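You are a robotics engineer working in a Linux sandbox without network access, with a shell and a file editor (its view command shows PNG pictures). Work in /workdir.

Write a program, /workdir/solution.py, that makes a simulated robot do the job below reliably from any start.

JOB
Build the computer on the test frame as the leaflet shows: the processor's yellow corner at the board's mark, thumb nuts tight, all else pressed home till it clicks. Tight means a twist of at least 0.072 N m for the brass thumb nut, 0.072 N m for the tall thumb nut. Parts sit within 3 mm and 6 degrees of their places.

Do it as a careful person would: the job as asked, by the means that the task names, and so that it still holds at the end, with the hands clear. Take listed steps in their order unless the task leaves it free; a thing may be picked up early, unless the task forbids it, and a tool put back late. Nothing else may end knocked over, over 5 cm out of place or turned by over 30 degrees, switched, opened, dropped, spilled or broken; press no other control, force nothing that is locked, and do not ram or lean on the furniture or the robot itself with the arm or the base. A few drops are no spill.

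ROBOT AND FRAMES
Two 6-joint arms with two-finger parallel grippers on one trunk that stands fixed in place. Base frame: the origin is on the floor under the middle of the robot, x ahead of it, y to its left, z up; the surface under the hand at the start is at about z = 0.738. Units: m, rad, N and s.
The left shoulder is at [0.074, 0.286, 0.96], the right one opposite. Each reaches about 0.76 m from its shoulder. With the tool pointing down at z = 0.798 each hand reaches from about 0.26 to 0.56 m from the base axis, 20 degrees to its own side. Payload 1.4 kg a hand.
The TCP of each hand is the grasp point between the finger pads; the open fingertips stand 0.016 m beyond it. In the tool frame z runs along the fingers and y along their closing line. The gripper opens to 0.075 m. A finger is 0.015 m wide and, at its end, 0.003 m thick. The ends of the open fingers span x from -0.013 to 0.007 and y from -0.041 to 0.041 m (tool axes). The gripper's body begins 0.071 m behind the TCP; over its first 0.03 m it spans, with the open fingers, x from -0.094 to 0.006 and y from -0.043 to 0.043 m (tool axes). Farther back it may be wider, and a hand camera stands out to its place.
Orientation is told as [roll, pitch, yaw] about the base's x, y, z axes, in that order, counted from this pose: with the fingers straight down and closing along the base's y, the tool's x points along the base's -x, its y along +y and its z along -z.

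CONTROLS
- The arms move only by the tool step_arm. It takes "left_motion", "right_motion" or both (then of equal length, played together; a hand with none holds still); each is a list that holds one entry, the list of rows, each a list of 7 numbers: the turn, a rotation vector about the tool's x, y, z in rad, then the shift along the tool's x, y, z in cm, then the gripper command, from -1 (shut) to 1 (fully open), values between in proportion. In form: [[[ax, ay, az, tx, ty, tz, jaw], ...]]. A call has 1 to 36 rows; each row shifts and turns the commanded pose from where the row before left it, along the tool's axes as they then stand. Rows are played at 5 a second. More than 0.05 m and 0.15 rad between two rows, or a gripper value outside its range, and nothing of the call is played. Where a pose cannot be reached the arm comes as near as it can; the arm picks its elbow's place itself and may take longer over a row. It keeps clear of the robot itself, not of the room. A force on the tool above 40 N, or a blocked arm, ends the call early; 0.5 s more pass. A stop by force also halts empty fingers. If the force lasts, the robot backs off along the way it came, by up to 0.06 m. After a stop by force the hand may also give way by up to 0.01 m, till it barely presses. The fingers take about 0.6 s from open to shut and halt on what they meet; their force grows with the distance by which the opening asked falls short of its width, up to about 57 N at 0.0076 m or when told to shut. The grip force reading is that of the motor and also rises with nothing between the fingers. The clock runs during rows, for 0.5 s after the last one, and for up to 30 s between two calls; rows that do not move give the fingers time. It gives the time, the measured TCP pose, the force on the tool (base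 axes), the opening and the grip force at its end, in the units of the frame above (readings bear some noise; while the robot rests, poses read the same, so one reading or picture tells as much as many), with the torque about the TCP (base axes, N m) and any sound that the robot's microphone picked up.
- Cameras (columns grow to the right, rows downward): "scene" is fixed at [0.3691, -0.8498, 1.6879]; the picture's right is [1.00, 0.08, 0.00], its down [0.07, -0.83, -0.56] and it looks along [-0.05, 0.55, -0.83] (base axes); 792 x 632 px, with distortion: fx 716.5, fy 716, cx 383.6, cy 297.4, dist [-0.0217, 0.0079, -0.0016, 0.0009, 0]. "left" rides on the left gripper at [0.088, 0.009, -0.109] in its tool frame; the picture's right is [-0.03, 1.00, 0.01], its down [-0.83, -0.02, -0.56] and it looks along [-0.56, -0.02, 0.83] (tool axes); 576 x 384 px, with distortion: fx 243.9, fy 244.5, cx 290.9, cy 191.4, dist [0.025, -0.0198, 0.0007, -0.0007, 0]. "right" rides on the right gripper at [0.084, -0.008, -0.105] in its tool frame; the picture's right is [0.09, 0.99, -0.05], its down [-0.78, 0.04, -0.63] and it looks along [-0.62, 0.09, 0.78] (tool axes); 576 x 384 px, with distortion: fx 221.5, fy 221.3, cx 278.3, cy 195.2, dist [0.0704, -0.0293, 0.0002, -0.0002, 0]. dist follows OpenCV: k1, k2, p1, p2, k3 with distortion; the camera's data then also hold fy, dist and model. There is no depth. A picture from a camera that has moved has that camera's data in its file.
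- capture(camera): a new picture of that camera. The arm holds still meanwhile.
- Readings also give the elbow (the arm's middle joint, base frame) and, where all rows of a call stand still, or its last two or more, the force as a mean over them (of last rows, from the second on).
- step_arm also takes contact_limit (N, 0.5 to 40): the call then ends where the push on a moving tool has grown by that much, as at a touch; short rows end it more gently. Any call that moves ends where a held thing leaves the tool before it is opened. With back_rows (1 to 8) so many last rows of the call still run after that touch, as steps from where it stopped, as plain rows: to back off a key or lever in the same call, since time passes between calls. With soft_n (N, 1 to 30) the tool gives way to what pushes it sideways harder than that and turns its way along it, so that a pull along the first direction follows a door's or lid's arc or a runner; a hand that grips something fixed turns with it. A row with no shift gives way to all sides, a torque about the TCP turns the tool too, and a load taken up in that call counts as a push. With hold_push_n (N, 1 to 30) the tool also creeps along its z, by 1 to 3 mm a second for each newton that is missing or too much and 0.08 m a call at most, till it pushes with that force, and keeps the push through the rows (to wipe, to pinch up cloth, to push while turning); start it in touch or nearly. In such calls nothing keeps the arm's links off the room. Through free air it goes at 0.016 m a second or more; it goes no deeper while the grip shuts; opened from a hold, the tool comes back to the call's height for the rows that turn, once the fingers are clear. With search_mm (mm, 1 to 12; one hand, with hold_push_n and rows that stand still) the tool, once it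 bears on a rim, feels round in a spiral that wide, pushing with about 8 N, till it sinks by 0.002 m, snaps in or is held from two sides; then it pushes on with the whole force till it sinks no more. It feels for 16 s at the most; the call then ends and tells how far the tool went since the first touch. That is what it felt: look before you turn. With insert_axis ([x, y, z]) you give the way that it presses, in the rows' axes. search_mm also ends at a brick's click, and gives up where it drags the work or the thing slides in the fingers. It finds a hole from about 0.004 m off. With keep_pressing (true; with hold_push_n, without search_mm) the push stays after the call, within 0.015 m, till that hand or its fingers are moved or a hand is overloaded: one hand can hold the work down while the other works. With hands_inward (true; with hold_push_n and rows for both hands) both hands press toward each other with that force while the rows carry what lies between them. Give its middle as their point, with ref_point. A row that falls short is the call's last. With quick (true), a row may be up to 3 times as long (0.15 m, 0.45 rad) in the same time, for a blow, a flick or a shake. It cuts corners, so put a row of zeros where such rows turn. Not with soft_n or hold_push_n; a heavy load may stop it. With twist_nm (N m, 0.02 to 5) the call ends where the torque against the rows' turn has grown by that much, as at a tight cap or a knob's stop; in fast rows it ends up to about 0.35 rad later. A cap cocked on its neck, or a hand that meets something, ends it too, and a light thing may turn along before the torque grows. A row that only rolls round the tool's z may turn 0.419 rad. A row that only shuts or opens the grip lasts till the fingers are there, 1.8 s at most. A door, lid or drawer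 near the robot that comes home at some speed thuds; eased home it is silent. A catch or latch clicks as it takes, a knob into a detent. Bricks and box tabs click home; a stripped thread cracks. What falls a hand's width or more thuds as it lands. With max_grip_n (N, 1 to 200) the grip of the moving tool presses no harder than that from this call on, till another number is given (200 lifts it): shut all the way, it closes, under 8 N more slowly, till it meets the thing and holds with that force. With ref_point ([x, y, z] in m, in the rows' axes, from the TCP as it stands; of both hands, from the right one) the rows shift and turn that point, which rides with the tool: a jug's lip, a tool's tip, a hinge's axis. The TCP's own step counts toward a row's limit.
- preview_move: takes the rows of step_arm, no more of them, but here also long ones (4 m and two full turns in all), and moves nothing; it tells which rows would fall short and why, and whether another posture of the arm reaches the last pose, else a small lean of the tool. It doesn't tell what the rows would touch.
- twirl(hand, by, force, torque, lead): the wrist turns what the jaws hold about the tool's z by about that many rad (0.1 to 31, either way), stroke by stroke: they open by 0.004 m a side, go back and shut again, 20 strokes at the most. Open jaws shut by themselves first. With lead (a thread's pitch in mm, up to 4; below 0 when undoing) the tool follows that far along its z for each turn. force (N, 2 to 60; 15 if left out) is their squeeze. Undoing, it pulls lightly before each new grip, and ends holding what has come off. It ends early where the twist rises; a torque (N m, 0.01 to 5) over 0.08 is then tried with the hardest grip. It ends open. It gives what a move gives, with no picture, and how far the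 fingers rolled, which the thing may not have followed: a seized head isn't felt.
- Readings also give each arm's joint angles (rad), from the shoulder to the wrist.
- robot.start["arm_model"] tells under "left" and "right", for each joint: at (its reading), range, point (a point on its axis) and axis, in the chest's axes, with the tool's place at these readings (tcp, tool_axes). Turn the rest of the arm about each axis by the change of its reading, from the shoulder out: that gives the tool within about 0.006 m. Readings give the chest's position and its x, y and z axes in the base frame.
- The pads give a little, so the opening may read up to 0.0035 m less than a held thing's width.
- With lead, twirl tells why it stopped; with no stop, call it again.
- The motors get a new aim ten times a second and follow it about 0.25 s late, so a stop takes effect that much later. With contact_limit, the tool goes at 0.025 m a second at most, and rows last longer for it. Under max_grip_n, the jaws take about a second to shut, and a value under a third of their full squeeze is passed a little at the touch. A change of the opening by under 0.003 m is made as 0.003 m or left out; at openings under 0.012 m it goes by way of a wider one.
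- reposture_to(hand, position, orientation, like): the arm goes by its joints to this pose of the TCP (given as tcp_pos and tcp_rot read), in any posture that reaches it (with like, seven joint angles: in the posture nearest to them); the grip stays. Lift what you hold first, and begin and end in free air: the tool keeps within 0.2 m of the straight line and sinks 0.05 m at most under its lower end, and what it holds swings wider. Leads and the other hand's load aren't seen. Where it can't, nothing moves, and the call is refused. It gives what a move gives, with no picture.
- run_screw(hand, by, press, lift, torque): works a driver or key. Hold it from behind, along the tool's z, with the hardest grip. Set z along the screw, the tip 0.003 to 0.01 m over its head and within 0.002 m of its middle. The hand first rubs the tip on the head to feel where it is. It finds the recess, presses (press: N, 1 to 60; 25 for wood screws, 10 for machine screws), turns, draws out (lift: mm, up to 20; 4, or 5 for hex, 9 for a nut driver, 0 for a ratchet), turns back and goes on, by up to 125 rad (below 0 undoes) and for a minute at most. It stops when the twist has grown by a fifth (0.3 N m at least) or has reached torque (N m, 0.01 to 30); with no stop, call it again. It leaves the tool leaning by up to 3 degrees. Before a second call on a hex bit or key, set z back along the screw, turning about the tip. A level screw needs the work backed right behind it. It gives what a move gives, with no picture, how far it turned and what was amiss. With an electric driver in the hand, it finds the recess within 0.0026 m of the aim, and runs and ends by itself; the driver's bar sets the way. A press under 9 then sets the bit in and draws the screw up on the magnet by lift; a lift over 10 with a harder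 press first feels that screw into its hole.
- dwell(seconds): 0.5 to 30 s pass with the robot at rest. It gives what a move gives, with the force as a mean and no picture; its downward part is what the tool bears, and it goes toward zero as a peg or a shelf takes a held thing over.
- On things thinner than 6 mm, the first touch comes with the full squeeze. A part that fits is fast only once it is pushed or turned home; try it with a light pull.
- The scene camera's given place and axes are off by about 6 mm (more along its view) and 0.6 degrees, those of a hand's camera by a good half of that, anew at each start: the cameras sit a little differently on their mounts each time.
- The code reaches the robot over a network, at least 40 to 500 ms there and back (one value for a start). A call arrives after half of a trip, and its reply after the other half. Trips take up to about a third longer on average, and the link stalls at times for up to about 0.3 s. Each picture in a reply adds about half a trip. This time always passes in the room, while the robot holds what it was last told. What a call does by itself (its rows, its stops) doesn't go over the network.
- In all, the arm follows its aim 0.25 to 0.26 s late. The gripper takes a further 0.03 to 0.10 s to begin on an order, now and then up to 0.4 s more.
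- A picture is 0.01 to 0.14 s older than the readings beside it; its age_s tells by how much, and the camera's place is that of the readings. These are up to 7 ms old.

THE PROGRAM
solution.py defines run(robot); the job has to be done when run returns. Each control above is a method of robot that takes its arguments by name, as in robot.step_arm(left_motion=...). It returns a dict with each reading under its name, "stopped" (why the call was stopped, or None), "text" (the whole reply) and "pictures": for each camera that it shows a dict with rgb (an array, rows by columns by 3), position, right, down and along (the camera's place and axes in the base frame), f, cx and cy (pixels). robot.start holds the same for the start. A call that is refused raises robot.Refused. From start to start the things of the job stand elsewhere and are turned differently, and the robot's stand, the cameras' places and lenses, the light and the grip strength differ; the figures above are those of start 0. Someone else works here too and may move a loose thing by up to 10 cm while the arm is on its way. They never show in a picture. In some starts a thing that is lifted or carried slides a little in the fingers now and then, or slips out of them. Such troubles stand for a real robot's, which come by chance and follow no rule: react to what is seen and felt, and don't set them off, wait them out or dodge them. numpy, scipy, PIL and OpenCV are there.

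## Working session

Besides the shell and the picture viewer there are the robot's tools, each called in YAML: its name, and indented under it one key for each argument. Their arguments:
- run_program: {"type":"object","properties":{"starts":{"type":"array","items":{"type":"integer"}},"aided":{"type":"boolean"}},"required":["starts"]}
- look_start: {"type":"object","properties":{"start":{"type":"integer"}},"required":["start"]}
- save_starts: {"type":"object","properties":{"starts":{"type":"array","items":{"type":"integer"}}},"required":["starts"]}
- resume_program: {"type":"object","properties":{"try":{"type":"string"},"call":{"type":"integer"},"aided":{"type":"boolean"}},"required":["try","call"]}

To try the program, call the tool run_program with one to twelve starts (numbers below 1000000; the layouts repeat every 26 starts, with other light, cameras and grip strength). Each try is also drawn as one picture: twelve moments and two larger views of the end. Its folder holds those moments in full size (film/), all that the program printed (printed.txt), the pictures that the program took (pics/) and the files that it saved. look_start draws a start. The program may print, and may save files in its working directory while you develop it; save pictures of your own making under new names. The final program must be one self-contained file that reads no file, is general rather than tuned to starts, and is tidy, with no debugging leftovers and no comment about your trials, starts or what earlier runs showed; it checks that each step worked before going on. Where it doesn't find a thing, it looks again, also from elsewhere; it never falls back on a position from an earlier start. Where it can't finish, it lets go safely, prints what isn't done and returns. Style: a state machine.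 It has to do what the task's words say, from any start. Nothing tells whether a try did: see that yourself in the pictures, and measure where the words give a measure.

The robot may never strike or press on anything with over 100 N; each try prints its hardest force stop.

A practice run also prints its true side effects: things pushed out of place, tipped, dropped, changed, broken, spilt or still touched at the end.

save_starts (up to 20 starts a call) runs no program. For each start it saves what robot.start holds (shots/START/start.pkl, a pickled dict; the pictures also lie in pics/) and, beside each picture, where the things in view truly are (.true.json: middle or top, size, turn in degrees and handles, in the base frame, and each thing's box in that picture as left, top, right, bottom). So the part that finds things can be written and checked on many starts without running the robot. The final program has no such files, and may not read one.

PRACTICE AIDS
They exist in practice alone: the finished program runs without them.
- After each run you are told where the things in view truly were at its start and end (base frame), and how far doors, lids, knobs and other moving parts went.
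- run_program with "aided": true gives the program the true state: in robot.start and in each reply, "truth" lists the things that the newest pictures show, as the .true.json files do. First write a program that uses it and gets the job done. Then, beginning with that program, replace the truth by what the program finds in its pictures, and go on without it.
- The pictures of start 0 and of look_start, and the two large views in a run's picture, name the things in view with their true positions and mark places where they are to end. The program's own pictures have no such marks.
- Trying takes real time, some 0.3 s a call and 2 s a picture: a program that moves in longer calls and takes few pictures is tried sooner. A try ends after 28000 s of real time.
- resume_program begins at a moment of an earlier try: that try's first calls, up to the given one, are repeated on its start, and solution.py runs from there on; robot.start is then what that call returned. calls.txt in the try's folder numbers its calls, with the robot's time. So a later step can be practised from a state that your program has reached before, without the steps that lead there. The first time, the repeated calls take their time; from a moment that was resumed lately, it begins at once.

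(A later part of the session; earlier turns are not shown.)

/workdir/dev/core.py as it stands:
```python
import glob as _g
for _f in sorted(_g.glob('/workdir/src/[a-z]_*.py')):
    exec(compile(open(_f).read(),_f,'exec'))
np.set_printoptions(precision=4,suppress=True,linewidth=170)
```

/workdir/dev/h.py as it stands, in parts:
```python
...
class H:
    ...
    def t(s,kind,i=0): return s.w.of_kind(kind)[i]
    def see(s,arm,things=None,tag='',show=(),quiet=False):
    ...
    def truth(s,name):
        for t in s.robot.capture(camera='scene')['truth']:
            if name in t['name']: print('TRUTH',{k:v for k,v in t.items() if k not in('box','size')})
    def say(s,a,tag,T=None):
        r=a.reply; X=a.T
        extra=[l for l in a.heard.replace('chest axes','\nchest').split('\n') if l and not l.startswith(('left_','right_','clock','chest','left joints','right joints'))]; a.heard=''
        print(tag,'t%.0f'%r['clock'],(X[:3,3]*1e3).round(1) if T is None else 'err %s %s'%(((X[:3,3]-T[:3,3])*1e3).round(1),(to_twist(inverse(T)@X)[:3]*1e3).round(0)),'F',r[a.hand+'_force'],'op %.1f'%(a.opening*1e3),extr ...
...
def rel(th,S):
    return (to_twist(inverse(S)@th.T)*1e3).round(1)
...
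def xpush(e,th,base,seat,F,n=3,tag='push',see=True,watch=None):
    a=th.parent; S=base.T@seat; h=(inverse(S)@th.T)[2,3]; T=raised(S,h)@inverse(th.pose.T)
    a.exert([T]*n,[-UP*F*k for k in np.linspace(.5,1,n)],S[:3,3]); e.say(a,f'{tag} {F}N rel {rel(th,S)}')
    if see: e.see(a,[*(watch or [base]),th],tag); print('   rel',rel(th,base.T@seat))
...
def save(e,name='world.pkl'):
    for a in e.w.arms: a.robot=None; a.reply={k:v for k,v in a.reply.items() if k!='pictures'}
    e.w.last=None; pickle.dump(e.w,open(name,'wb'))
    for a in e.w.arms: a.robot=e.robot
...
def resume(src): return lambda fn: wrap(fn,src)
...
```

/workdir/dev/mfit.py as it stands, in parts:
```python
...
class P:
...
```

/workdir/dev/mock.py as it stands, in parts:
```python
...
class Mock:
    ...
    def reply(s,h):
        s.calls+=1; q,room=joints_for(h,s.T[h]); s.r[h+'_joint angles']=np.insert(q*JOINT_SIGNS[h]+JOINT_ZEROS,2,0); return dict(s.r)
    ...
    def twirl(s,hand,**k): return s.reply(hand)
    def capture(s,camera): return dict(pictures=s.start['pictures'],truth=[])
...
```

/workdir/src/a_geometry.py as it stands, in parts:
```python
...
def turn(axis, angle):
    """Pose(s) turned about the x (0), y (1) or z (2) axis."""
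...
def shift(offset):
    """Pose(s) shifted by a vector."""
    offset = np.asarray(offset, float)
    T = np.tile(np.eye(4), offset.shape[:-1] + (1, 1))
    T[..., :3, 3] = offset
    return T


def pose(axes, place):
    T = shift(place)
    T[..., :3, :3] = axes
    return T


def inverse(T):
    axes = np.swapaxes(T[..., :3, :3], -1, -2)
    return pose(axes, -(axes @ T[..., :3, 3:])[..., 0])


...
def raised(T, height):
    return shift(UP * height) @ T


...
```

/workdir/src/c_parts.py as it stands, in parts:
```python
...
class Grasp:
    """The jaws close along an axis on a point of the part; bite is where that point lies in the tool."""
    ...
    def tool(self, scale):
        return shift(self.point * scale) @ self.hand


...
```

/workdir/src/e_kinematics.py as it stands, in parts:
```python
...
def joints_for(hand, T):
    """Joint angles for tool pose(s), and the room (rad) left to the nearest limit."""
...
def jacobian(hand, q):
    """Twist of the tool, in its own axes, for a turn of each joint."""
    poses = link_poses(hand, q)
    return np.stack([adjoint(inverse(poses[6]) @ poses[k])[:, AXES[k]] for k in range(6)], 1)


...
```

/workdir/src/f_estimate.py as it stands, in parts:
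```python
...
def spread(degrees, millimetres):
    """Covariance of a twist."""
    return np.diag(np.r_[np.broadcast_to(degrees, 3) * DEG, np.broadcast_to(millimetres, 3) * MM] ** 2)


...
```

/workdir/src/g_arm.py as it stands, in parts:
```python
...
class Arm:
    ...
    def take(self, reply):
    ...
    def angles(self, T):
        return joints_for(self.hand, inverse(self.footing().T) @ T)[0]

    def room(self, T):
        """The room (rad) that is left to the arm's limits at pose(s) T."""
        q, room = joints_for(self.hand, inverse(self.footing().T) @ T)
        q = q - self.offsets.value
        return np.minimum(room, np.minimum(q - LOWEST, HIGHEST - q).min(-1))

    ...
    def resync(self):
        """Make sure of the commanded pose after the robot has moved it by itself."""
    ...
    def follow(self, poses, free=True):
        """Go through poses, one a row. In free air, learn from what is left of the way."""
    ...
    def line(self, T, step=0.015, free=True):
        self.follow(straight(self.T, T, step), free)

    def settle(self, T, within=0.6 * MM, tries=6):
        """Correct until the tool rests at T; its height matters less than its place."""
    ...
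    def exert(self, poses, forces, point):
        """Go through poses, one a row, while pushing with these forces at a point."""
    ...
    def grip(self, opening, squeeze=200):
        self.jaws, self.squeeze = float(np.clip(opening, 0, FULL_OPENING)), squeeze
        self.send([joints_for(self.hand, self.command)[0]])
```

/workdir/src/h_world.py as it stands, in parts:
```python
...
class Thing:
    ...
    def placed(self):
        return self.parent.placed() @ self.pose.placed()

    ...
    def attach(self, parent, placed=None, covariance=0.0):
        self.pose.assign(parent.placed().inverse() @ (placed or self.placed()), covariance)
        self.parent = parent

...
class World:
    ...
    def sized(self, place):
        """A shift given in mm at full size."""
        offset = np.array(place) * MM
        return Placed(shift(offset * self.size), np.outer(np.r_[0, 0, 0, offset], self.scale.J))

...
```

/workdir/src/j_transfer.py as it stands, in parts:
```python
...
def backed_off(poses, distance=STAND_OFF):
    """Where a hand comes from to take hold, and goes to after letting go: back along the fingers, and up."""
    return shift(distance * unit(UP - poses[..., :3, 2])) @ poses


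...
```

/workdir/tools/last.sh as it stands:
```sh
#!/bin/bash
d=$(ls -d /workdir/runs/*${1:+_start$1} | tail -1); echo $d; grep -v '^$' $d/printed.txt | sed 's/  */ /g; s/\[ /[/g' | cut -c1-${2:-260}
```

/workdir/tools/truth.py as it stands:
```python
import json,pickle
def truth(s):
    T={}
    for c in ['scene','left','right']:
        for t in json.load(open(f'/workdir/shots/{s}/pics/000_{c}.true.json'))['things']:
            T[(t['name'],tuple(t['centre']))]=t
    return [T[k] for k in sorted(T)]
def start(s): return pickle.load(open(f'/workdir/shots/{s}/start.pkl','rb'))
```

resume_program:
  try: "016_start0"
  call: 84
  aided: true

```text
start 0: the program ran to its end; ended at 148 s after 19 calls; force stops 0; side effects: none; picture: runs/018_start0/film.png
truly, at the start (base frame, m): test frame middle [0.433, -0.068, 0.756], turned 169.0 degrees; mainboard middle [0.434, 0.176, 0.753], turned -168.0 degrees; processor middle [0.358, -0.302, 0.751], turned -99.0 degrees; heat sink middle [0.452, -0.297, 0.755], turned -5.0 degrees; brass thumb nut middle [0.326, 0.064, 0.744], turned 63.0 degrees; brass thumb nut middle [0.294, -0.306, 0.744], turned 75.0 degrees; brass thumb nut middle [0.389, 0.335, 0.744], turned -174.0 degrees; brass thumb nut middle [0.474, 0.305, 0.744], turned 100.0 degrees; storage module middle [0.282, -0.41, 0.745], turned -71.0 degrees; tall thumb nut middle [0.32, 0.138, 0.744], turned -120.0 degrees; tall thumb nut middle [0.282, -0.499, 0.744], turned -125.0 degrees; cooling fan middle [0.382, -0.452, 0.745], turned -2.0 degrees; fan guard middle [0.316, -0.597, 0.743], turned -63.0 degrees; memory module middle [0.593, -0.36, 0.757], turned 90.0 degrees; memory module middle [0.624, -0.36, 0.757], turned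 90.0 degrees; network card middle [0.466, -0.438, 0.743], turned -18.0 degrees
truly, at the end (base frame, m): test frame middle [0.433, -0.068, 0.756], turned 169.0 degrees; mainboard middle [0.432, -0.069, 0.778], turned 169.0 degrees; processor middle [0.358, -0.302, 0.751], turned -99.0 degrees; heat sink middle [0.452, -0.297, 0.755], turned -5.0 degrees; brass thumb nut middle [0.306, -0.113, 0.744], turned 72.0 degrees; brass thumb nut middle [0.294, -0.306, 0.744], turned 75.0 degrees; brass thumb nut middle [0.389, 0.335, 0.744], turned -174.0 degrees; brass thumb nut middle [0.474, 0.305, 0.744], turned 100.0 degrees; storage module middle [0.282, -0.41, 0.745], turned -71.0 degrees; tall thumb nut middle [0.32, 0.138, 0.744], turned -120.0 degrees; tall thumb nut middle [0.282, -0.499, 0.744], turned -125.0 degrees; cooling fan middle [0.382, -0.452, 0.745], turned -2.0 degrees; fan guard middle [0.316, -0.597, 0.743], turned -63.0 degrees; memory module middle [0.593, -0.36, 0.757], turned 90.0 degrees; memory module middle [0.624, -0.36, 0.757], turned 90.0 degrees; network card middle [0.466, -0.438, 0.743], turned -18.0 degrees
```

```bash
cd /workdir && tools/last.sh | grep -v "'tilt': 90"; tail -1 $(ls -d runs/* | tail -1)/calls.txt
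```

```text
/workdir/runs/018_start0
 see#1 right mainbo ok q0.71 s2 [1.7 0.3 0.7 0.1 -0. 0. ]; brass ok q0.72 s1 [8.2 63.1 1.8 -1.1 0.1 -2. ]
 rel [-1.3 69.7 0.3 -1.2 -0.5 13.1] [0.3472 -0.1273 0.7876]
TRUTH {'name': 'brass thumb nut', 'centre': [0.346, -0.126, 0.785], 'yaw': 124.0, 'tilt': 9, 'foot_top_z': [0.774, 0.795]}
 see#2 hover right mainbo ok q0.73 s8 [0.8 -2.4 -2.1 0.4 0.3 0.1]; brass ok q0.72 s0 [8.8 3.1 4.6 -0.1 0.2 -1.4]
 rel [-3.6 2.7 0.8 -0.1 -0.7 14.4]
 see#3 hover right mainbo ok q0.72 s3 [0.6 0. 0.1 0.2 -0.4 0.1]; brass ok q0.74 s0 [-3.1 9.4 7.5 -0.2 -0.1 -0.5]
 rel [0.7 2.2 1.6 -0.2 0.2 12.3]
[0.3464 -0.1274 0.7869]
TRUTH {'name': 'brass thumb nut', 'centre': [0.345, -0.126, 0.784], 'yaw': 124.0, 'tilt': 14, 'foot_top_z': [0.774, 0.795]}
down t141 err [0.3 -1.7 10.3] [-1. 13. -4.] F [-2.8, -2.8, 6.0] op 11.2 
 see#4 right mainbo ok q0.72 s6 [-2.3 -0.6 -1.7 0.1 -0.1 -0.4]; brass ok q0.73 s0 [1.5 5.7 -20.9 -0.2 0.1 -1.6]
 rel [3.2 15.6 2.1 -2. 0.7 10.5]
TRUTH {'name': 'brass thumb nut', 'centre': [0.346, -0.128, 0.783], 'yaw': 124.0, 'tilt': 13, 'foot_top_z': [0.772, 0.794]}
push 4N rel [2.7 13. 1.6 -1.4 0.2 10.8] t143 [340.4 -118.8 794.3] F [-0.1, -0.7, 3.8] op 11.2 
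 see#5 push right mainbo ok q0.71 s15 [-3.1 0. -1.1 0.1 -0.8 0.4]; brass ok q0.74 s0 [11.7 -106.4 -0.4 2. 0.2 -0.8]
 rel [4.4 13.5 3. -2.2 0.8 10.5]
TRUTH {'name': 'brass thumb nut', 'centre': [0.346, -0.128, 0.783], 'yaw': 124.0, 'tilt': 13, 'foot_top_z': [0.772, 0.794]}
push 0N rel [4.1 15.3 3.8 -2.4 0.8 11.1] t145 [340.3 -119. 794.6] F [-0.1, -0.6, -0.1] op 11.2 
TRUTH {'name': 'brass thumb nut', 'centre': [0.344, -0.129, 0.782], 'yaw': 125.0, 'tilt': 20, 'foot_top_z': [0.771, 0.794]}
released t148 [334.1 -110.9 828.3] F [0.6, -0.6, -2.2] op 21.2 
 see#6 right mainbo ok q0.75 s6 [3.5 -1. 0.7 -0.2 0.9 0.5]; brass NO q0.21 s67 [148.6 -138.3 -100. -4.4 7.6 2. ]
 rel [3.9 14.6 2.8 -2.1 0.7 10.8]
103 148.2 s capture
```

```bash
cd /workdir && cat > solution.py <<'E'
import sys; sys.path[:0]=['/workdir/dev','/workdir/tools']
from h import *
@resume('016_start0/world.pkl')
def run(e):
    w=e.w; F,B=e.t(FRAME),e.t(BOARD); N=e.t(BRASS_NUT,0); a=N.parent
    top=shift((0,0,.019)); N.pose.T=N.pose.T@top@turn(1,-.175)@inverse(top)
    X=inverse(B.T)@N.T; seat=w.sized((78,78,1.6)).T@turn(2,np.arctan2(X[1,0],X[0,0]))
    print('stud true',(shift((.433,-.068,0))@turn(2,169*DEG)@seat)[:2,3],'est',(B.T@seat)[:3,3])
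    hand=lambda h,t=0:raised(B.T@seat@turn(2,t),h)@inverse(N.pose.T)
    print([round(float(a.room(hand(.01,t))),2) for t in np.arange(-1.5,1.6,.25)])
    for h in (.014,.012): a.line(hand(h),.006); a.settle(hand(h)); e.see(a,[B]); print('   rel',rel(N,B.T@seat),N.middle)
    a.settle(hand(h)); e.truth('brass')
    a.line(hand(.002),.002,free=False); e.say(a,'down',hand(0)); e.see(a,[B]); print('   rel',rel(N,B.T@seat)); e.truth('brass')
    xpush(e,N,B,seat,4,see=False); e.truth('brass'); e.see(a,[B])
    h=(inverse(B.T@seat)@N.T)[2,3]; ts=np.linspace(0,-1.2,13)
    a.exert([hand(h,t) for t in ts],[-UP*4]*13,(B.T@seat)[:3,3]); e.say(a,'turned',hand(0,-1.2)); e.truth('brass'); e.see(a,[B])
    a.exert([hand(h,-1.2)]*3,[UP*4]*3,(B.T@seat)[:3,3]); e.say(a,'pulled',hand(0,-1.2)); e.truth('brass')
E
python dev/mock.py 0 | grep -v '^$' | head -2
```

```text
stud true [ 0.3466 -0.1263] est [ 0.3465 -0.1272  0.7651]
[-0.57, -0.55, -0.39, -0.14, 0.09, 0.34, 0.64, 0.71, 0.42, 0.02, -0.38, -0.73, -1.07]
```

resume_program:
  try: "016_start0"
  call: 84
  aided: true

```text
start 0: the program ran to its end; ended at 150 s after 16 calls; force stops 1, the hardest at 44 N; side effects: tc nut0 is still touched; picture: runs/019_start0/film.png
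truly, at the start (base frame, m): test frame middle [0.433, -0.068, 0.756], turned 169.0 degrees; mainboard middle [0.434, 0.176, 0.753], turned -168.0 degrees; processor middle [0.358, -0.302, 0.751], turned -99.0 degrees; heat sink middle [0.452, -0.297, 0.755], turned -5.0 degrees; brass thumb nut middle [0.326, 0.064, 0.744], turned 63.0 degrees; brass thumb nut middle [0.294, -0.306, 0.744], turned 75.0 degrees; brass thumb nut middle [0.389, 0.335, 0.744], turned -174.0 degrees; brass thumb nut middle [0.474, 0.305, 0.744], turned 100.0 degrees; storage module middle [0.282, -0.41, 0.745], turned -71.0 degrees; tall thumb nut middle [0.32, 0.138, 0.744], turned -120.0 degrees; tall thumb nut middle [0.282, -0.499, 0.744], turned -125.0 degrees; cooling fan middle [0.382, -0.452, 0.745], turned -2.0 degrees; fan guard middle [0.316, -0.597, 0.743], turned -63.0 degrees; memory module middle [0.593, -0.36, 0.757], turned 90.0 degrees; memory module middle [0.624, -0.36, 0.757], turned 90.0 degrees; network card middle [0.466, -0.438, 0.743], turned -18.0 degrees
truly, at the end (base frame, m): test frame middle [0.436, -0.066, 0.756], turned 162.0 degrees; mainboard middle [0.437, -0.066, 0.778], turned 162.0 degrees; processor middle [0.358, -0.302, 0.751], turned -99.0 degrees; heat sink middle [0.452, -0.297, 0.755], turned -5.0 degrees; brass thumb nut middle [0.343, -0.114, 0.776], turned 117.0 degrees; brass thumb nut middle [0.294, -0.306, 0.744], turned 75.0 degrees; brass thumb nut middle [0.389, 0.335, 0.744], turned -174.0 degrees; brass thumb nut middle [0.474, 0.305, 0.744], turned 100.0 degrees; storage module middle [0.282, -0.41, 0.745], turned -71.0 degrees; tall thumb nut middle [0.282, -0.499, 0.744], turned -125.0 degrees; cooling fan middle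 [0.382, -0.452, 0.745], turned -2.0 degrees; fan guard middle [0.316, -0.597, 0.743], turned -63.0 degrees; memory module middle [0.593, -0.36, 0.757], turned 90.0 degrees; memory module middle [0.624, -0.36, 0.757], turned 90.0 degrees; network card middle [0.466, -0.438, 0.743], turned -18.0 degrees; yellow boot stick middle [0.558, -0.389, 0.763], turned 76.0 degrees
```

```bash
cd /workdir && tools/last.sh | grep -v "'tilt': 90"; tail -12 $(ls -d runs/* | tail -1)/calls.txt | tr '\n' ';'
```

```text
/workdir/runs/019_start0
stud true [0.3466 -0.1263] est [0.3465 -0.1272 0.7651]
[-0.57, -0.55, -0.39, -0.14, 0.09, 0.34, 0.64, 0.71, 0.42, 0.02, -0.38, -0.73, -1.07]
 see#1 right mainbo ok q0.73 s4 [1.7 -1.7 -2.6 -0.1 0.3 0.5]
 rel [-0.8 0. 2.6 0.1 0.1 13.4] [0.3463 -0.1271 0.7881]
 see#2 right mainbo ok q0.73 s3 [1.4 -1.4 -0.1 0.3 -0.2 0.2]
 rel [-5.7 -0. -2.1 -0. -0.2 11.8] [0.3466 -0.127 0.7865]
TRUTH {'name': 'brass thumb nut', 'centre': [0.347, -0.128, 0.784], 'yaw': 124.0, 'tilt': 1, 'foot_top_z': [0.774, 0.793]}
down t145 err [-0. 0.2 3.9] [0. 0. 1.] F [-2.3, -2.5, 3.6] op 11.6 
 see#3 right mainbo ok q0.72 s10 [0.5 -0.5 -1.5 -0.2 0.5 -0.7]
 rel [-2.7 0.2 0.5 0.5 -0.4 4.2]
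TRUTH {'name': 'brass thumb nut', 'centre': [0.347, -0.127, 0.776], 'yaw': 124.0, 'tilt': 0, 'foot_top_z': [0.767, 0.786]}
push 4N rel [-3.4 0.8 0.9 0.7 -1. 5. ] t147 [340.6 -116.9 785.9] F [-1.2, -1.7, 4.5] op 11.2 
TRUTH {'name': 'brass thumb nut', 'centre': [0.347, -0.127, 0.776], 'yaw': 124.0, 'tilt': 0, 'foot_top_z': [0.767, 0.786]}
 see#4 right mainbo ok q0.72 s13 [-1.7 2.8 -0.6 -0.5 -0.6 0.7]
Traceback (most recent call last):
 File "/workdir/dev/h.py", line 106, in run
 try: fn(e)
 ~~^^^
 File "solution.py", line 16, in run
 a.exert([hand(h,t) for t in ts],[-UP*4]*13,(B.T@seat)[:3,3]); e.say(a,'turned',hand(0,-1.2)); e.truth('brass'); e.see(a,[B])
 ~~~~~~~^^^^^^^^^^^^^^^^^^^^^^^^^^^^^^^^^^^^^^^^^^^^^^^^^^^^^
 File "/workdir/src/g_arm.py", line 170, in exert
 self.send(commands)
 ~~~~~~~~~^^^^^^^^^^
 File "/workdir/src/g_arm.py", line 119, in send
 raise Setback(f"the {self.hand} arm was stopped: {why}")
core.Setback: the right arm was stopped: stopped in row 10 (right hand): the force on the tool passed its limit at 44 N (the readings are from after the stop); the commanded pose is now the measured one
89 141.3 s step_arm;90 141.4 s capture;91 142.6 s step_arm;92 142.7 s capture;93 143.0 s capture;94 144.8 s step_arm;95 144.9 s capture;96 145.2 s capture;97 146.6 s step_arm;98 146.7 s capture;99 146.9 s capture;100 149.7 s step_arm;
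```

```bash
cd /workdir && python - <<'E'
s=open('solution.py').read()
s=s[:s.index("    h=(inverse(B.T@seat)")]
s=s.replace("    print([round(float(a.room","    #")
s+='''    xpush(e,N,B,seat,0,see=False)
    a.grip(.021); N.attach(B,B.placed()@raised(seat,.003),spread(1,.5)); a.line(backed_off(a.T)); e.say(a,'released'); e.truth('brass')
    g=Grasp((0,0,14.5),'y',12.8,MIDWAY,0,0,0); H=N.T@N.kind.turns@g.tool(w.size); k=abs(a.angles(H)[:,5]).argmin(); T=H[k]
    go(w,a,raised(T,.03)); e.see(a,[B]); T=(N.T@N.kind.turns@g.tool(w.size))[k]; a.line(T,.008); a.settle(T); e.say(a,'at',T); save(e,'w1.pkl'); print('clock',a.reply['clock'])
    for k in range(4):
        a.take(e.robot.twirl(hand=a.hand,by=12.5,force=15,lead=.5,torque=.07)); e.say(a,'twirl',T); print(a.q); e.truth('brass'); e.see(a,[B])
'''
open('solution.py','w').write(s)
E
python dev/mock.py 0 | grep -v '^$' | tail -1
```

```text
  see#9  right 
```

resume_program:
  try: "016_start0"
  call: 84
  aided: true

```text
start 0: the program ran to its end; ended at 306 s after 35 calls; force stops 0; side effects: the hand isn't clear of tc nut0; picture: runs/020_start0/film.png
truly, at the start (base frame, m): test frame middle [0.433, -0.068, 0.756], turned 169.0 degrees; mainboard middle [0.434, 0.176, 0.753], turned -168.0 degrees; processor middle [0.358, -0.302, 0.751], turned -99.0 degrees; heat sink middle [0.452, -0.297, 0.755], turned -5.0 degrees; brass thumb nut middle [0.326, 0.064, 0.744], turned 63.0 degrees; brass thumb nut middle [0.294, -0.306, 0.744], turned 75.0 degrees; brass thumb nut middle [0.389, 0.335, 0.744], turned -174.0 degrees; brass thumb nut middle [0.474, 0.305, 0.744], turned 100.0 degrees; storage module middle [0.282, -0.41, 0.745], turned -71.0 degrees; tall thumb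 nut middle [0.32, 0.138, 0.744], turned -120.0 degrees; tall thumb nut middle [0.282, -0.499, 0.744], turned -125.0 degrees; cooling fan middle [0.382, -0.452, 0.745], turned -2.0 degrees; fan guard middle [0.316, -0.597, 0.743], turned -63.0 degrees; memory module middle [0.593, -0.36, 0.757], turned 90.0 degrees; memory module middle [0.624, -0.36, 0.757], turned 90.0 degrees; network card middle [0.466, -0.438, 0.743], turned -18.0 degrees
truly, at the end (base frame, m): test frame middle [0.432, -0.069, 0.756], turned 169.0 degrees; mainboard middle [0.433, -0.069, 0.778], turned 170.0 degrees; processor middle [0.358, -0.302, 0.751], turned -99.0 degrees; heat sink middle [0.452, -0.297, 0.755], turned -5.0 degrees; brass thumb nut middle [0.346, -0.128, 0.776], turned 87.0 degrees; brass thumb nut middle [0.294, -0.306, 0.744], turned 75.0 degrees; brass thumb nut middle [0.389, 0.335, 0.744], turned -174.0 degrees; brass thumb nut middle [0.474, 0.305, 0.744], turned 100.0 degrees; storage module middle [0.282, -0.41, 0.745], turned -71.0 degrees; tall thumb nut middle [0.282, -0.499, 0.744], turned -125.0 degrees; cooling fan middle [0.382, -0.452, 0.745], turned -2.0 degrees; fan guard middle [0.316, -0.597, 0.743], turned -63.0 degrees; memory module middle [0.593, -0.36, 0.757], turned 90.0 degrees; memory module middle [0.624, -0.36, 0.757], turned 90.0 degrees; network card middle [0.466, -0.438, 0.743], turned -18.0 degrees; yellow boot stick middle [0.558, -0.389, 0.763], turned 76.0 degrees
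```

```bash
cd /workdir && tools/last.sh 0 420| grep -v "'tilt': 90" | tail -n +12; tail -13 $(ls -d runs/* | tail -1)/calls.txt | tr '\n' ';'
```

```text
push 4N rel [-3.4 0.8 0.9 0.7 -1. 5. ] t147 [340.6 -116.9 785.9] F [-1.2, -1.7, 4.5] op 11.2 
TRUTH {'name': 'brass thumb nut', 'centre': [0.347, -0.127, 0.776], 'yaw': 124.0, 'tilt': 0, 'foot_top_z': [0.767, 0.786]}
 see#4 right mainbo ok q0.72 s13 [-0.8 2.4 -0.8 -0.5 -0.6 0.7]
push 0N rel [-0.6 0.4 0.9 0.2 -0.2 4.5] t148 [340.2 -117.7 785.6] F [0.1, 0.8, 0.0] op 11.2 
released t151 [332.6 -106.3 818.4] F [1.5, 3.4, -3.8] op 21.2 
TRUTH {'name': 'brass thumb nut', 'centre': [0.347, -0.127, 0.776], 'yaw': 124.0, 'tilt': 0, 'foot_top_z': [0.767, 0.786]}
 see#5 right mainbo ok q0.72 s8 [2.4 1.4 -1. 0.9 0.8 -1.3]
at t158 err [-0.1 0.3 0.8] [-2. -1. 1.] F [2.9, 2.7, 1.0] op 21.2 
clock 158.4
twirl t209 err [0.1 0.2 -8.8] [7. 14. 868.] F [-0.8, -0.4, 1.0] op 75.2 ['fingers rolled: 0.454', 'strokes: 2', 'stopped: the twist at the wrist rose to the torque asked for']
[0.442 0.606 0.2932 -0.8758 0.0158 -0.777 ]
TRUTH {'name': 'brass thumb nut', 'centre': [0.347, -0.127, 0.776], 'yaw': 97.0, 'tilt': 0, 'foot_top_z': [0.767, 0.786]}
 see#6 right mainbo ok q0.60 s5 [-1.2 -1.4 4.2 1. -1.4 -0.1]
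twirl t250 err [-2.4 4.7 -7.4] [5. 29. 1837.] F [3.8, 1.2, 0.7] op 11.2 ['fingers rolled: 0.227', 'strokes: 3', 'stopped: the arm has no room for the strokes']
[0.405 0.494 0.4762 -0.9408 0.0328 -1.709 ]
TRUTH {'name': 'brass thumb nut', 'centre': [0.346, -0.128, 0.776], 'yaw': 87.0, 'tilt': 0, 'foot_top_z': [0.767, 0.786]}
 see#7 right mainbo ok q0.70 s9 [-3. 1.2 4.5 -0.3 -1.1 0.2]
twirl t298 err [1. 2.9 17.6] [2. 33. 2175.] F [0.7, 1.0, 0.4] op 74.8 ['stopped: the force on the tool changed by as much as was asked; the commanded pose is now the measured one', 'fingers rolled: 0.017', 'strokes: 1']
[0.405 0.393 0.5062 -0.8748 0.0388 -2.047 ]
TRUTH {'name': 'brass thumb nut', 'centre': [0.346, -0.128, 0.776], 'yaw': 87.0, 'tilt': 0, 'foot_top_z': [0.767, 0.786]}
 see#8 right mainbo ok q0.68 s33 [-4.9 2.7 6.9 0.1 -1.3 0.1]
twirl t305 err [0.9 2.8 17.5] [3. 33. 2176.] F [1.2, -1.1, 0.7] op 0.0 ['fingers rolled: 0.0', 'strokes: 0', 'stopped: the jaws are shut, and hold nothing']
[0.405 0.393 0.5062 -0.8748 0.0388 -2.047 ]
TRUTH {'name': 'brass thumb nut', 'centre': [0.346, -0.128, 0.776], 'yaw': 87.0, 'tilt': 0, 'foot_top_z': [0.767, 0.786]}
 see#9 right mainbo ok q0.68 s3 [-1.8 0.8 0.6 0.3 0.1 -0.1]
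107 158.4 s step_arm;108 208.7 s twirl;109 208.8 s capture;110 209.1 s capture;111 249.9 s twirl;112 250.0 s capture;113 250.2 s capture;114 298.0 s twirl;115 298.2 s capture;116 298.4 s capture;117 305.2 s twirl;118 305.4 s capture;119 305.6 s capture;
```

```bash
cd /workdir && cat > solution.py <<'E'
import sys; sys.path[:0]=['/workdir/dev','/workdir/tools']
from h import *
@resume('020_start0/w1.pkl')
def run(e):
    w=e.w; F,B=e.t(FRAME),e.t(BOARD); N=e.t(BRASS_NUT,0); a=e.R
    g=Grasp((0,0,14.5),'y',12.8,MIDWAY,0,0,0); H=N.T@N.kind.turns@g.tool(w.size); k=abs(a.angles(H)[:,5]).argmin(); X=N.T@N.kind.turns[k]
    ts=np.linspace(1.3,-1.3,22); P=X@turn(2,ts)@g.tool(w.size); print(a.room(P).round(2)); Q=a.angles(P); last=0
    def tr():
        T=e.robot.capture(camera='right')['truth']; t=[t for t in T if 'brass' in t['name'] and t['tilt']<45]; f=[t for t in T if 'frame' in t['name']]
        return (t[0]['yaw'],t[0]['foot_top_z'],f and f[0]['yaw']) if t else (0,0,0)
    a.follow(P[10::-1]); 
    for k,sq in enumerate([8]*17+[12,12,20,20,30,40,57]):
        a.settle(P[0],1e-3,2); a.grip(0,sq); op=a.opening
        a.exert([*P,P[-1]],[-UP*3]*23,X[:3,3]); lag=joints_for(a.hand,a.command)[0]-a.q-a.bias; d=(Q[-1]-Q[-2])/(ts[0]-ts[1])
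        y,z,fy=tr(); e.say(a,f'{k} sq{sq} op{op*1e3:.1f} tq {(lag*STIFFNESS)@d:.3f} J6 {lag[5]*10:.3f} M {a.reply["right_ft_torque"][2]} turned {(last-y)%360} {z} {fy}',P[-1]); last=y
        a.exert([P[-1]],[UP*0],X[:3,3]); a.grip(.021); a.follow(P[::-1])
E
python dev/mock.py 0 | grep -v '^$' | head -2
```

```text
[0.82 0.87 0.86 0.85 0.84 0.83 0.82 0.82 0.81 0.81 0.81 0.81 0.81 0.81 0.81 0.82 0.82 0.83 0.84 0.85 0.86 0.87]
0 sq8 op12.0 tq 0.044 J6 0.018 M 0.0 turned 0 0 0 t11 err [-2.6 -1.8 -5.2] [17. -5. -4.] F [0.8, -0.6, -0.1] op 12.0 
```

resume_program:
  try: "020_start0"
  call: 107
  aided: true

```text
start 0: the program ran to its end; ended at 458 s after 131 calls; force stops 0; side effects: the hand isn't clear of tc frame; picture: runs/021_start0/film.png
truly, at the start (base frame, m): test frame middle [0.433, -0.068, 0.756], turned 169.0 degrees; mainboard middle [0.434, 0.176, 0.753], turned -168.0 degrees; processor middle [0.358, -0.302, 0.751], turned -99.0 degrees; heat sink middle [0.452, -0.297, 0.755], turned -5.0 degrees; brass thumb nut middle [0.326, 0.064, 0.744], turned 63.0 degrees; brass thumb nut middle [0.294, -0.306, 0.744], turned 75.0 degrees; brass thumb nut middle [0.389, 0.335, 0.744], turned -174.0 degrees; brass thumb nut middle [0.474, 0.305, 0.744], turned 100.0 degrees; storage module middle [0.282, -0.41, 0.745], turned -71.0 degrees; tall thumb nut middle [0.32, 0.138, 0.744], turned -120.0 degrees; tall thumb nut middle [0.282, -0.499, 0.744], turned -125.0 degrees; cooling fan middle [0.382, -0.452, 0.745], turned -2.0 degrees; fan guard middle [0.316, -0.597, 0.743], turned -63.0 degrees; memory module middle [0.593, -0.36, 0.757], turned 90.0 degrees; memory module middle [0.624, -0.36, 0.757], turned 90.0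 degrees; network card middle [0.466, -0.438, 0.743], turned -18.0 degrees
truly, at the end (base frame, m): test frame middle [0.432, -0.068, 0.756], turned 169.0 degrees; mainboard middle [0.432, -0.069, 0.778], turned 169.0 degrees; processor middle [0.358, -0.302, 0.751], turned -99.0 degrees; heat sink middle [0.452, -0.297, 0.755], turned -5.0 degrees; brass thumb nut middle [0.346, -0.127, 0.774], turned 161.0 degrees; brass thumb nut middle [0.294, -0.306, 0.744], turned 75.0 degrees; brass thumb nut middle [0.389, 0.335, 0.744], turned -174.0 degrees; brass thumb nut middle [0.474, 0.305, 0.744], turned 100.0 degrees; storage module middle [0.282, -0.41, 0.745], turned -71.0 degrees; tall thumb nut middle [0.32, 0.138, 0.744], turned -120.0 degrees; tall thumb nut middle [0.282, -0.499, 0.744], turned -125.0 degrees; cooling fan middle [0.382, -0.452, 0.745], turned -2.0 degrees; fan guard middle [0.316, -0.597, 0.743], turned -63.0 degrees; memory module middle [0.593, -0.36, 0.757], turned 90.0 degrees; memory module middle [0.624, -0.36, 0.757], turned 90.0 degrees; network card middle [0.466, -0.438, 0.743], turned -18.0 degrees
```

```bash
cd /workdir && tools/last.sh 0 260 | sed 's/ F \[[^]]*\]//'
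```

```text
/workdir/runs/021_start0
[0.82 0.87 0.86 0.85 0.84 0.83 0.82 0.82 0.81 0.81 0.81 0.81 0.81 0.81 0.81 0.82 0.82 0.83 0.84 0.85 0.86 0.87]
0 sq8 op11.2 tq 0.419 J6 -0.134 M 0.11 turned 17.0 [0.767, 0.786] 169.0 t168 err [0.3 1.4 -0.9] [6. -3. -22.] op 11.2 
1 sq8 op11.2 tq 0.264 J6 -0.120 M 0.11 turned 136.0 [0.767, 0.786] 169.0 t184 err [1.2 0.4 -0. ] [1. -6. -15.] op 10.8 
2 sq8 op12.0 tq 0.429 J6 -0.110 M 0.03 turned 133.0 [0.766, 0.785] 169.0 t198 err [1.9 -0. -0.9] [8. -11. -17.] op 10.8 
3 sq8 op11.6 tq 0.554 J6 -0.153 M 0.01 turned 135.0 [0.766, 0.785] 169.0 t212 err [1.1 0.5 -1. ] [9. -5. -22.] op 10.8 
4 sq8 op11.6 tq 0.309 J6 -0.140 M 0.09 turned 135.0 [0.766, 0.785] 169.0 t227 err [0.5 0.6 0.3] [4. -10. -22.] op 10.8 
5 sq8 op11.6 tq 0.236 J6 -0.084 M 0.04 turned 135.0 [0.766, 0.785] 169.0 t242 err [1.4 0.2 0. ] [-0. -4. -11.] op 10.8 
6 sq8 op11.6 tq 0.409 J6 -0.132 M 0.03 turned 135.0 [0.766, 0.785] 169.0 t257 err [1.1 0.3 -0.3] [4. -4. -18.] op 10.8 
7 sq8 op11.6 tq 0.489 J6 -0.174 M 0.05 turned 135.0 [0.766, 0.784] 169.0 t271 err [1.4 -0.2 0.2] [7. -6. -22.] op 10.8 
8 sq8 op11.6 tq 0.318 J6 -0.157 M 0.04 turned 135.0 [0.765, 0.784] 169.0 t285 err [1.1 -0.3 0.1] [3. -8. -20.] op 10.8 
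9 sq8 op11.6 tq 0.291 J6 -0.108 M 0.07 turned 135.0 [0.765, 0.784] 169.0 t299 err [0.7 0.4 -0.8] [4. -8. -17.] op 10.8 
10 sq8 op11.6 tq 0.511 J6 -0.151 M 0.02 turned 135.0 [0.765, 0.784] 169.0 t315 err [0.4 0.7 -0.5] [7. 2. -18.] op 10.8 
11 sq8 op12.0 tq 0.492 J6 -0.176 M 0.05 turned 135.0 [0.765, 0.784] 169.0 t329 err [0.6 -0. -0.5] [8. -2. -22.] op 10.8 
12 sq8 op11.6 tq 0.444 J6 -0.170 M 0.08 turned 135.0 [0.765, 0.784] 169.0 t344 err [0.7 0.8 0.8] [5. -4. -22.] op 10.8 
13 sq8 op11.6 tq 0.347 J6 -0.115 M 0.02 turned 135.0 [0.764, 0.783] 169.0 t358 err [1. 0.1 -0.7] [5. -5. -16.] op 10.8 
14 sq8 op11.6 tq 0.384 J6 -0.117 M 0.03 turned 135.0 [0.764, 0.783] 169.0 t372 err [0.3 0.6 0.4] [7. -4. -18.] op 10.8 
15 sq8 op11.2 tq 0.299 J6 -0.079 M 0.06 turned 63.0 [0.764, 0.783] 169.0 t386 err [0.5 1. -2.5] [6. -9. -18.] op 11.6 
16 sq8 op11.2 tq 0.425 J6 -0.158 M 0.11 turned 10.0 [0.764, 0.783] 169.0 t401 err [0.5 0.5 -3. ] [7. -9. -24.] op 11.6 
17 sq12 op10.8 tq 0.726 J6 -0.317 M 0.1 turned 8.0 [0.764, 0.783] 169.0 t415 err [0.9 0.4 -1.1] [9. -8. -40.] op 11.2 
18 sq12 op10.8 tq 0.405 J6 -0.231 M 0.08 turned 2.0 [0.764, 0.783] 169.0 t429 err [0.5 0. -2.7] [5. -12. -31.] op 11.2 
19 sq20 op10.8 tq 0.526 J6 -0.275 M 0.07 turned 5.0 [0.764, 0.783] 169.0 t443 err [0.5 0.3 -1.6] [6. -9. -36.] op 10.8 
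Traceback (most recent call last):
 File "/workdir/dev/h.py", line 106, in run
 try: fn(e)
 ~~^^^
 File "solution.py", line 14, in run
 a.exert([*P,P[-1]],[-UP*3]*23,X[:3,3]); lag=joints_for(a.hand,a.command)[0]-a.q-a.bias; d=(Q[-1]-Q[-2])/(ts[0]-ts[1])
 ~~~~~~~^^^^^^^^^^^^^^^^^^^^^^^^^^^^^^^
 File "/workdir/src/g_arm.py", line 170, in exert
 self.send(commands)
 ~~~~~~~~~^^^^^^^^^^
 File "/workdir/src/g_arm.py", line 119, in send
 raise Setback(f"the {self.hand} arm was stopped: {why}")
core.Setback: the right arm was stopped: stopped in row 23 (right hand): the held thing left the tool; the commanded pose is now the measured one
```

```bash
cd /workdir && tail -1 runs/021_start0/calls.txt; cat > solution.py <<'E'
import sys; sys.path[:0]=['/workdir/dev','/workdir/tools']
from h import *
@resume('021_start0/world.pkl')
def run(e):
    w=e.w; F,B=e.t(FRAME),e.t(BOARD); N=e.t(BRASS_NUT,0); a=e.R
    g=Grasp((0,0,14.5),'y',12.8,MIDWAY,0,0,0); H=N.T@N.kind.turns@g.tool(w.size); k=abs(a.angles(H)[:,5]).argmin()
    print('off',(inverse(a.T)@N.T@shift(g.point))[:3,3]*1e3,a.opening); e.see(a,[B]); a.grip(.03); a.line(raised(a.T,.03)); a.resync(); e.say(a,'resync')
    P=lambda t:N.T@N.kind.turns[k]@turn(2,t)@g.tool(w.size)
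    def tr():
        T=e.robot.capture(camera='right')['truth']; t=[t for t in T if 'brass' in t['name'] and t['tilt']<45]
        return t[0]['yaw'] if t else 0
    go(w,a,raised(P(-.8),.03)); e.see(a,[B]); a.jaws=.021; a.line(P(-.8),.008); a.settle(P(-.8)); a.grip(0,57); y0=tr()
    a.follow(P(np.linspace(-.8,.8,14)),False); print('loosened',(tr()-y0)%360)
    for sq,n in((20,26),(57,14)):
        a.grip(.021); a.line(P(.8)); a.settle(P(.8)); a.grip(0,sq); out=[]
        for t in .8-.1*np.arange(1,n+1):
            a.follow([P(t)],False); lag=(joints_for(a.hand,a.command)[0]-a.q-a.bias)*STIFFNESS; J=jacobian(a.hand,a.q)
            f=np.linalg.solve(J[[2,3,4]][:,3:].T,lag[3:]); out.append(f'{(tr()-y0+180)%360-180:.0f}:{-lag[5]:.2f}/{f[0]:.2f}/{a.reply["right_ft_torque"][2]}/{a.opening*1e3:.1f}'+('CRACK' if 'crack' in a.reply['text'] else ''))
        print(' '.join(out)); e.say(a,f'sq{sq}',P(t))
E
python dev/mock.py 0 | grep -v '^$' | tail -1
```

```text
238 457.5 s step_arm
sq57 t82 err [ 0.9 -1.3  0.5] [-2. -4. 12.] F [0.8, -0.6, -0.1] op 12.0 
```

resume_program:
  try: "021_start0"
  call: 238
  aided: true

```text
start 0: the program ran to its end; ended at 532 s after 103 calls; force stops 0; side effects: tc nut0 is still touched; picture: runs/022_start0/film.png
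truly, at the start (base frame, m): test frame middle [0.433, -0.068, 0.756], turned 169.0 degrees; mainboard middle [0.434, 0.176, 0.753], turned -168.0 degrees; processor middle [0.358, -0.302, 0.751], turned -99.0 degrees; heat sink middle [0.452, -0.297, 0.755], turned -5.0 degrees; brass thumb nut middle [0.326, 0.064, 0.744], turned 63.0 degrees; brass thumb nut middle [0.294, -0.306, 0.744], turned 75.0 degrees; brass thumb nut middle [0.389, 0.335, 0.744], turned -174.0 degrees; brass thumb nut middle [0.474, 0.305, 0.744], turned 100.0 degrees; storage module middle [0.282, -0.41, 0.745], turned -71.0 degrees; tall thumb nut middle [0.32, 0.138, 0.744], turned -120.0 degrees; tall thumb nut middle [0.282, -0.499, 0.744], turned -125.0 degrees; cooling fan middle [0.382, -0.452, 0.745], turned -2.0 degrees; fan guard middle [0.316, -0.597, 0.743], turned -63.0 degrees; memory module middle [0.593, -0.36, 0.757], turned 90.0 degrees; memory module middle [0.624, -0.36, 0.757], turned 90.0 degrees; network card middle [0.466, -0.438, 0.743], turned -18.0 degrees
truly, at the end (base frame, m): test frame middle [0.431, -0.068, 0.756], turned 169.0 degrees; mainboard middle [0.431, -0.068, 0.778], turned 169.0 degrees; processor middle [0.358, -0.302, 0.751], turned -99.0 degrees; heat sink middle [0.452, -0.297, 0.755], turned -5.0 degrees; brass thumb nut middle [0.344, -0.125, 0.774], turned 126.0 degrees; brass thumb nut middle [0.294, -0.306, 0.744], turned 75.0 degrees; brass thumb nut middle [0.389, 0.335, 0.744], turned -174.0 degrees; brass thumb nut middle [0.474, 0.305, 0.744], turned 100.0 degrees; storage module middle [0.282, -0.41, 0.745], turned -71.0 degrees; tall thumb nut middle [0.32, 0.138, 0.744], turned -120.0 degrees; tall thumb nut middle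 [0.282, -0.499, 0.744], turned -125.0 degrees; cooling fan middle [0.382, -0.452, 0.745], turned -2.0 degrees; fan guard middle [0.316, -0.597, 0.743], turned -63.0 degrees; memory module middle [0.593, -0.36, 0.757], turned 90.0 degrees; memory module middle [0.624, -0.36, 0.757], turned 90.0 degrees; network card middle [0.466, -0.438, 0.743], turned -18.0 degrees
```

```bash
cd /workdir && tools/last.sh 0 860 | sed 's/ F \[[^]]*\]//'
```

```text
/workdir/runs/022_start0
off [11.4805 -3.0538 7.1655] 0.0
 see#1 right mainbo ok q0.71 s18 [-8. 3.8 4. 0.9 -2. 1. ]
resync t461 [346.3 -145.5 818.4] op 30.0 ['stopped in row 23 (right hand): the held thing left the tool; the commanded pose is now the measured oneclock: 459.0']
 see#2 right mainbo ok q0.64 s4 [-3.3 -4.5 -2.9 -0.2 0.2 -0.3]
loosened 76.0
71:0.12/0.09/0.1/10.4 65:0.13/0.11/0.03/10.4 59:0.10/0.10/0.12/10.4 54:0.10/0.07/0.09/10.4 49:0.17/0.14/0.09/10.4 43:0.15/0.12/0.04/10.4 37:0.13/0.10/0.09/10.4 32:0.19/0.16/0.14/10.4 26:0.15/0.11/0.11/10.4 21:0.21/0.18/0.15/10.4 17:0.24/0.22/0.18/10.4 12:0.24/0.24/0.16/10.8 8:0.28/0.26/0.23/10.8 4:0.31/0.30/0.2/10.8 4:0.24/0.23/0.14/11.2 4:0.19/0.16/0.16/11.2 4:0.20/0.18/0.08/11.2 4:0.09/0.08/0.12/11.2 4:0.12/0.09/0.03/11.2 4:0.10/0.09/-0.01/10.8 4:0.20/0.18/0.11/10.8 4:0.20/0.19/0.19/10.8 4:0.13/0.11/0.18/11.2 4:0.18/0.17/0.1/11.2 4:0.17/0.17/0.06/11.2 4:0.11/0.11/0.09/11.2
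sq20 t505 err [-0.6 1.1 -0.6] [-2. 0. -7.] op 11.2 
0:0.29/0.28/0.26/11.2 -5:0.29/0.26/0.22/11.2 -9:0.27/0.25/0.26/11.2 -9:0.24/0.21/0.15/11.2 -9:0.19/0.17/0.16/10.8 -9:0.11/0.09/0.06/10.4 -9:0.21/0.19/0.13/10.4 -11:0.34/0.32/0.37/10.4 -16:0.34/0.32/0.34/10.4 -21:0.37/0.38/0.38/10.4 -26:0.39/0.37/0.37/10.4 -30:0.43/0.43/0.37/10.4 -34:0.41/0.42/0.42/10.4 -35:0.38/0.38/0.29/10.8
sq57 t532 err [-1.7 0.9 -0.2] [2. 3. -39.] op 10.8 
```

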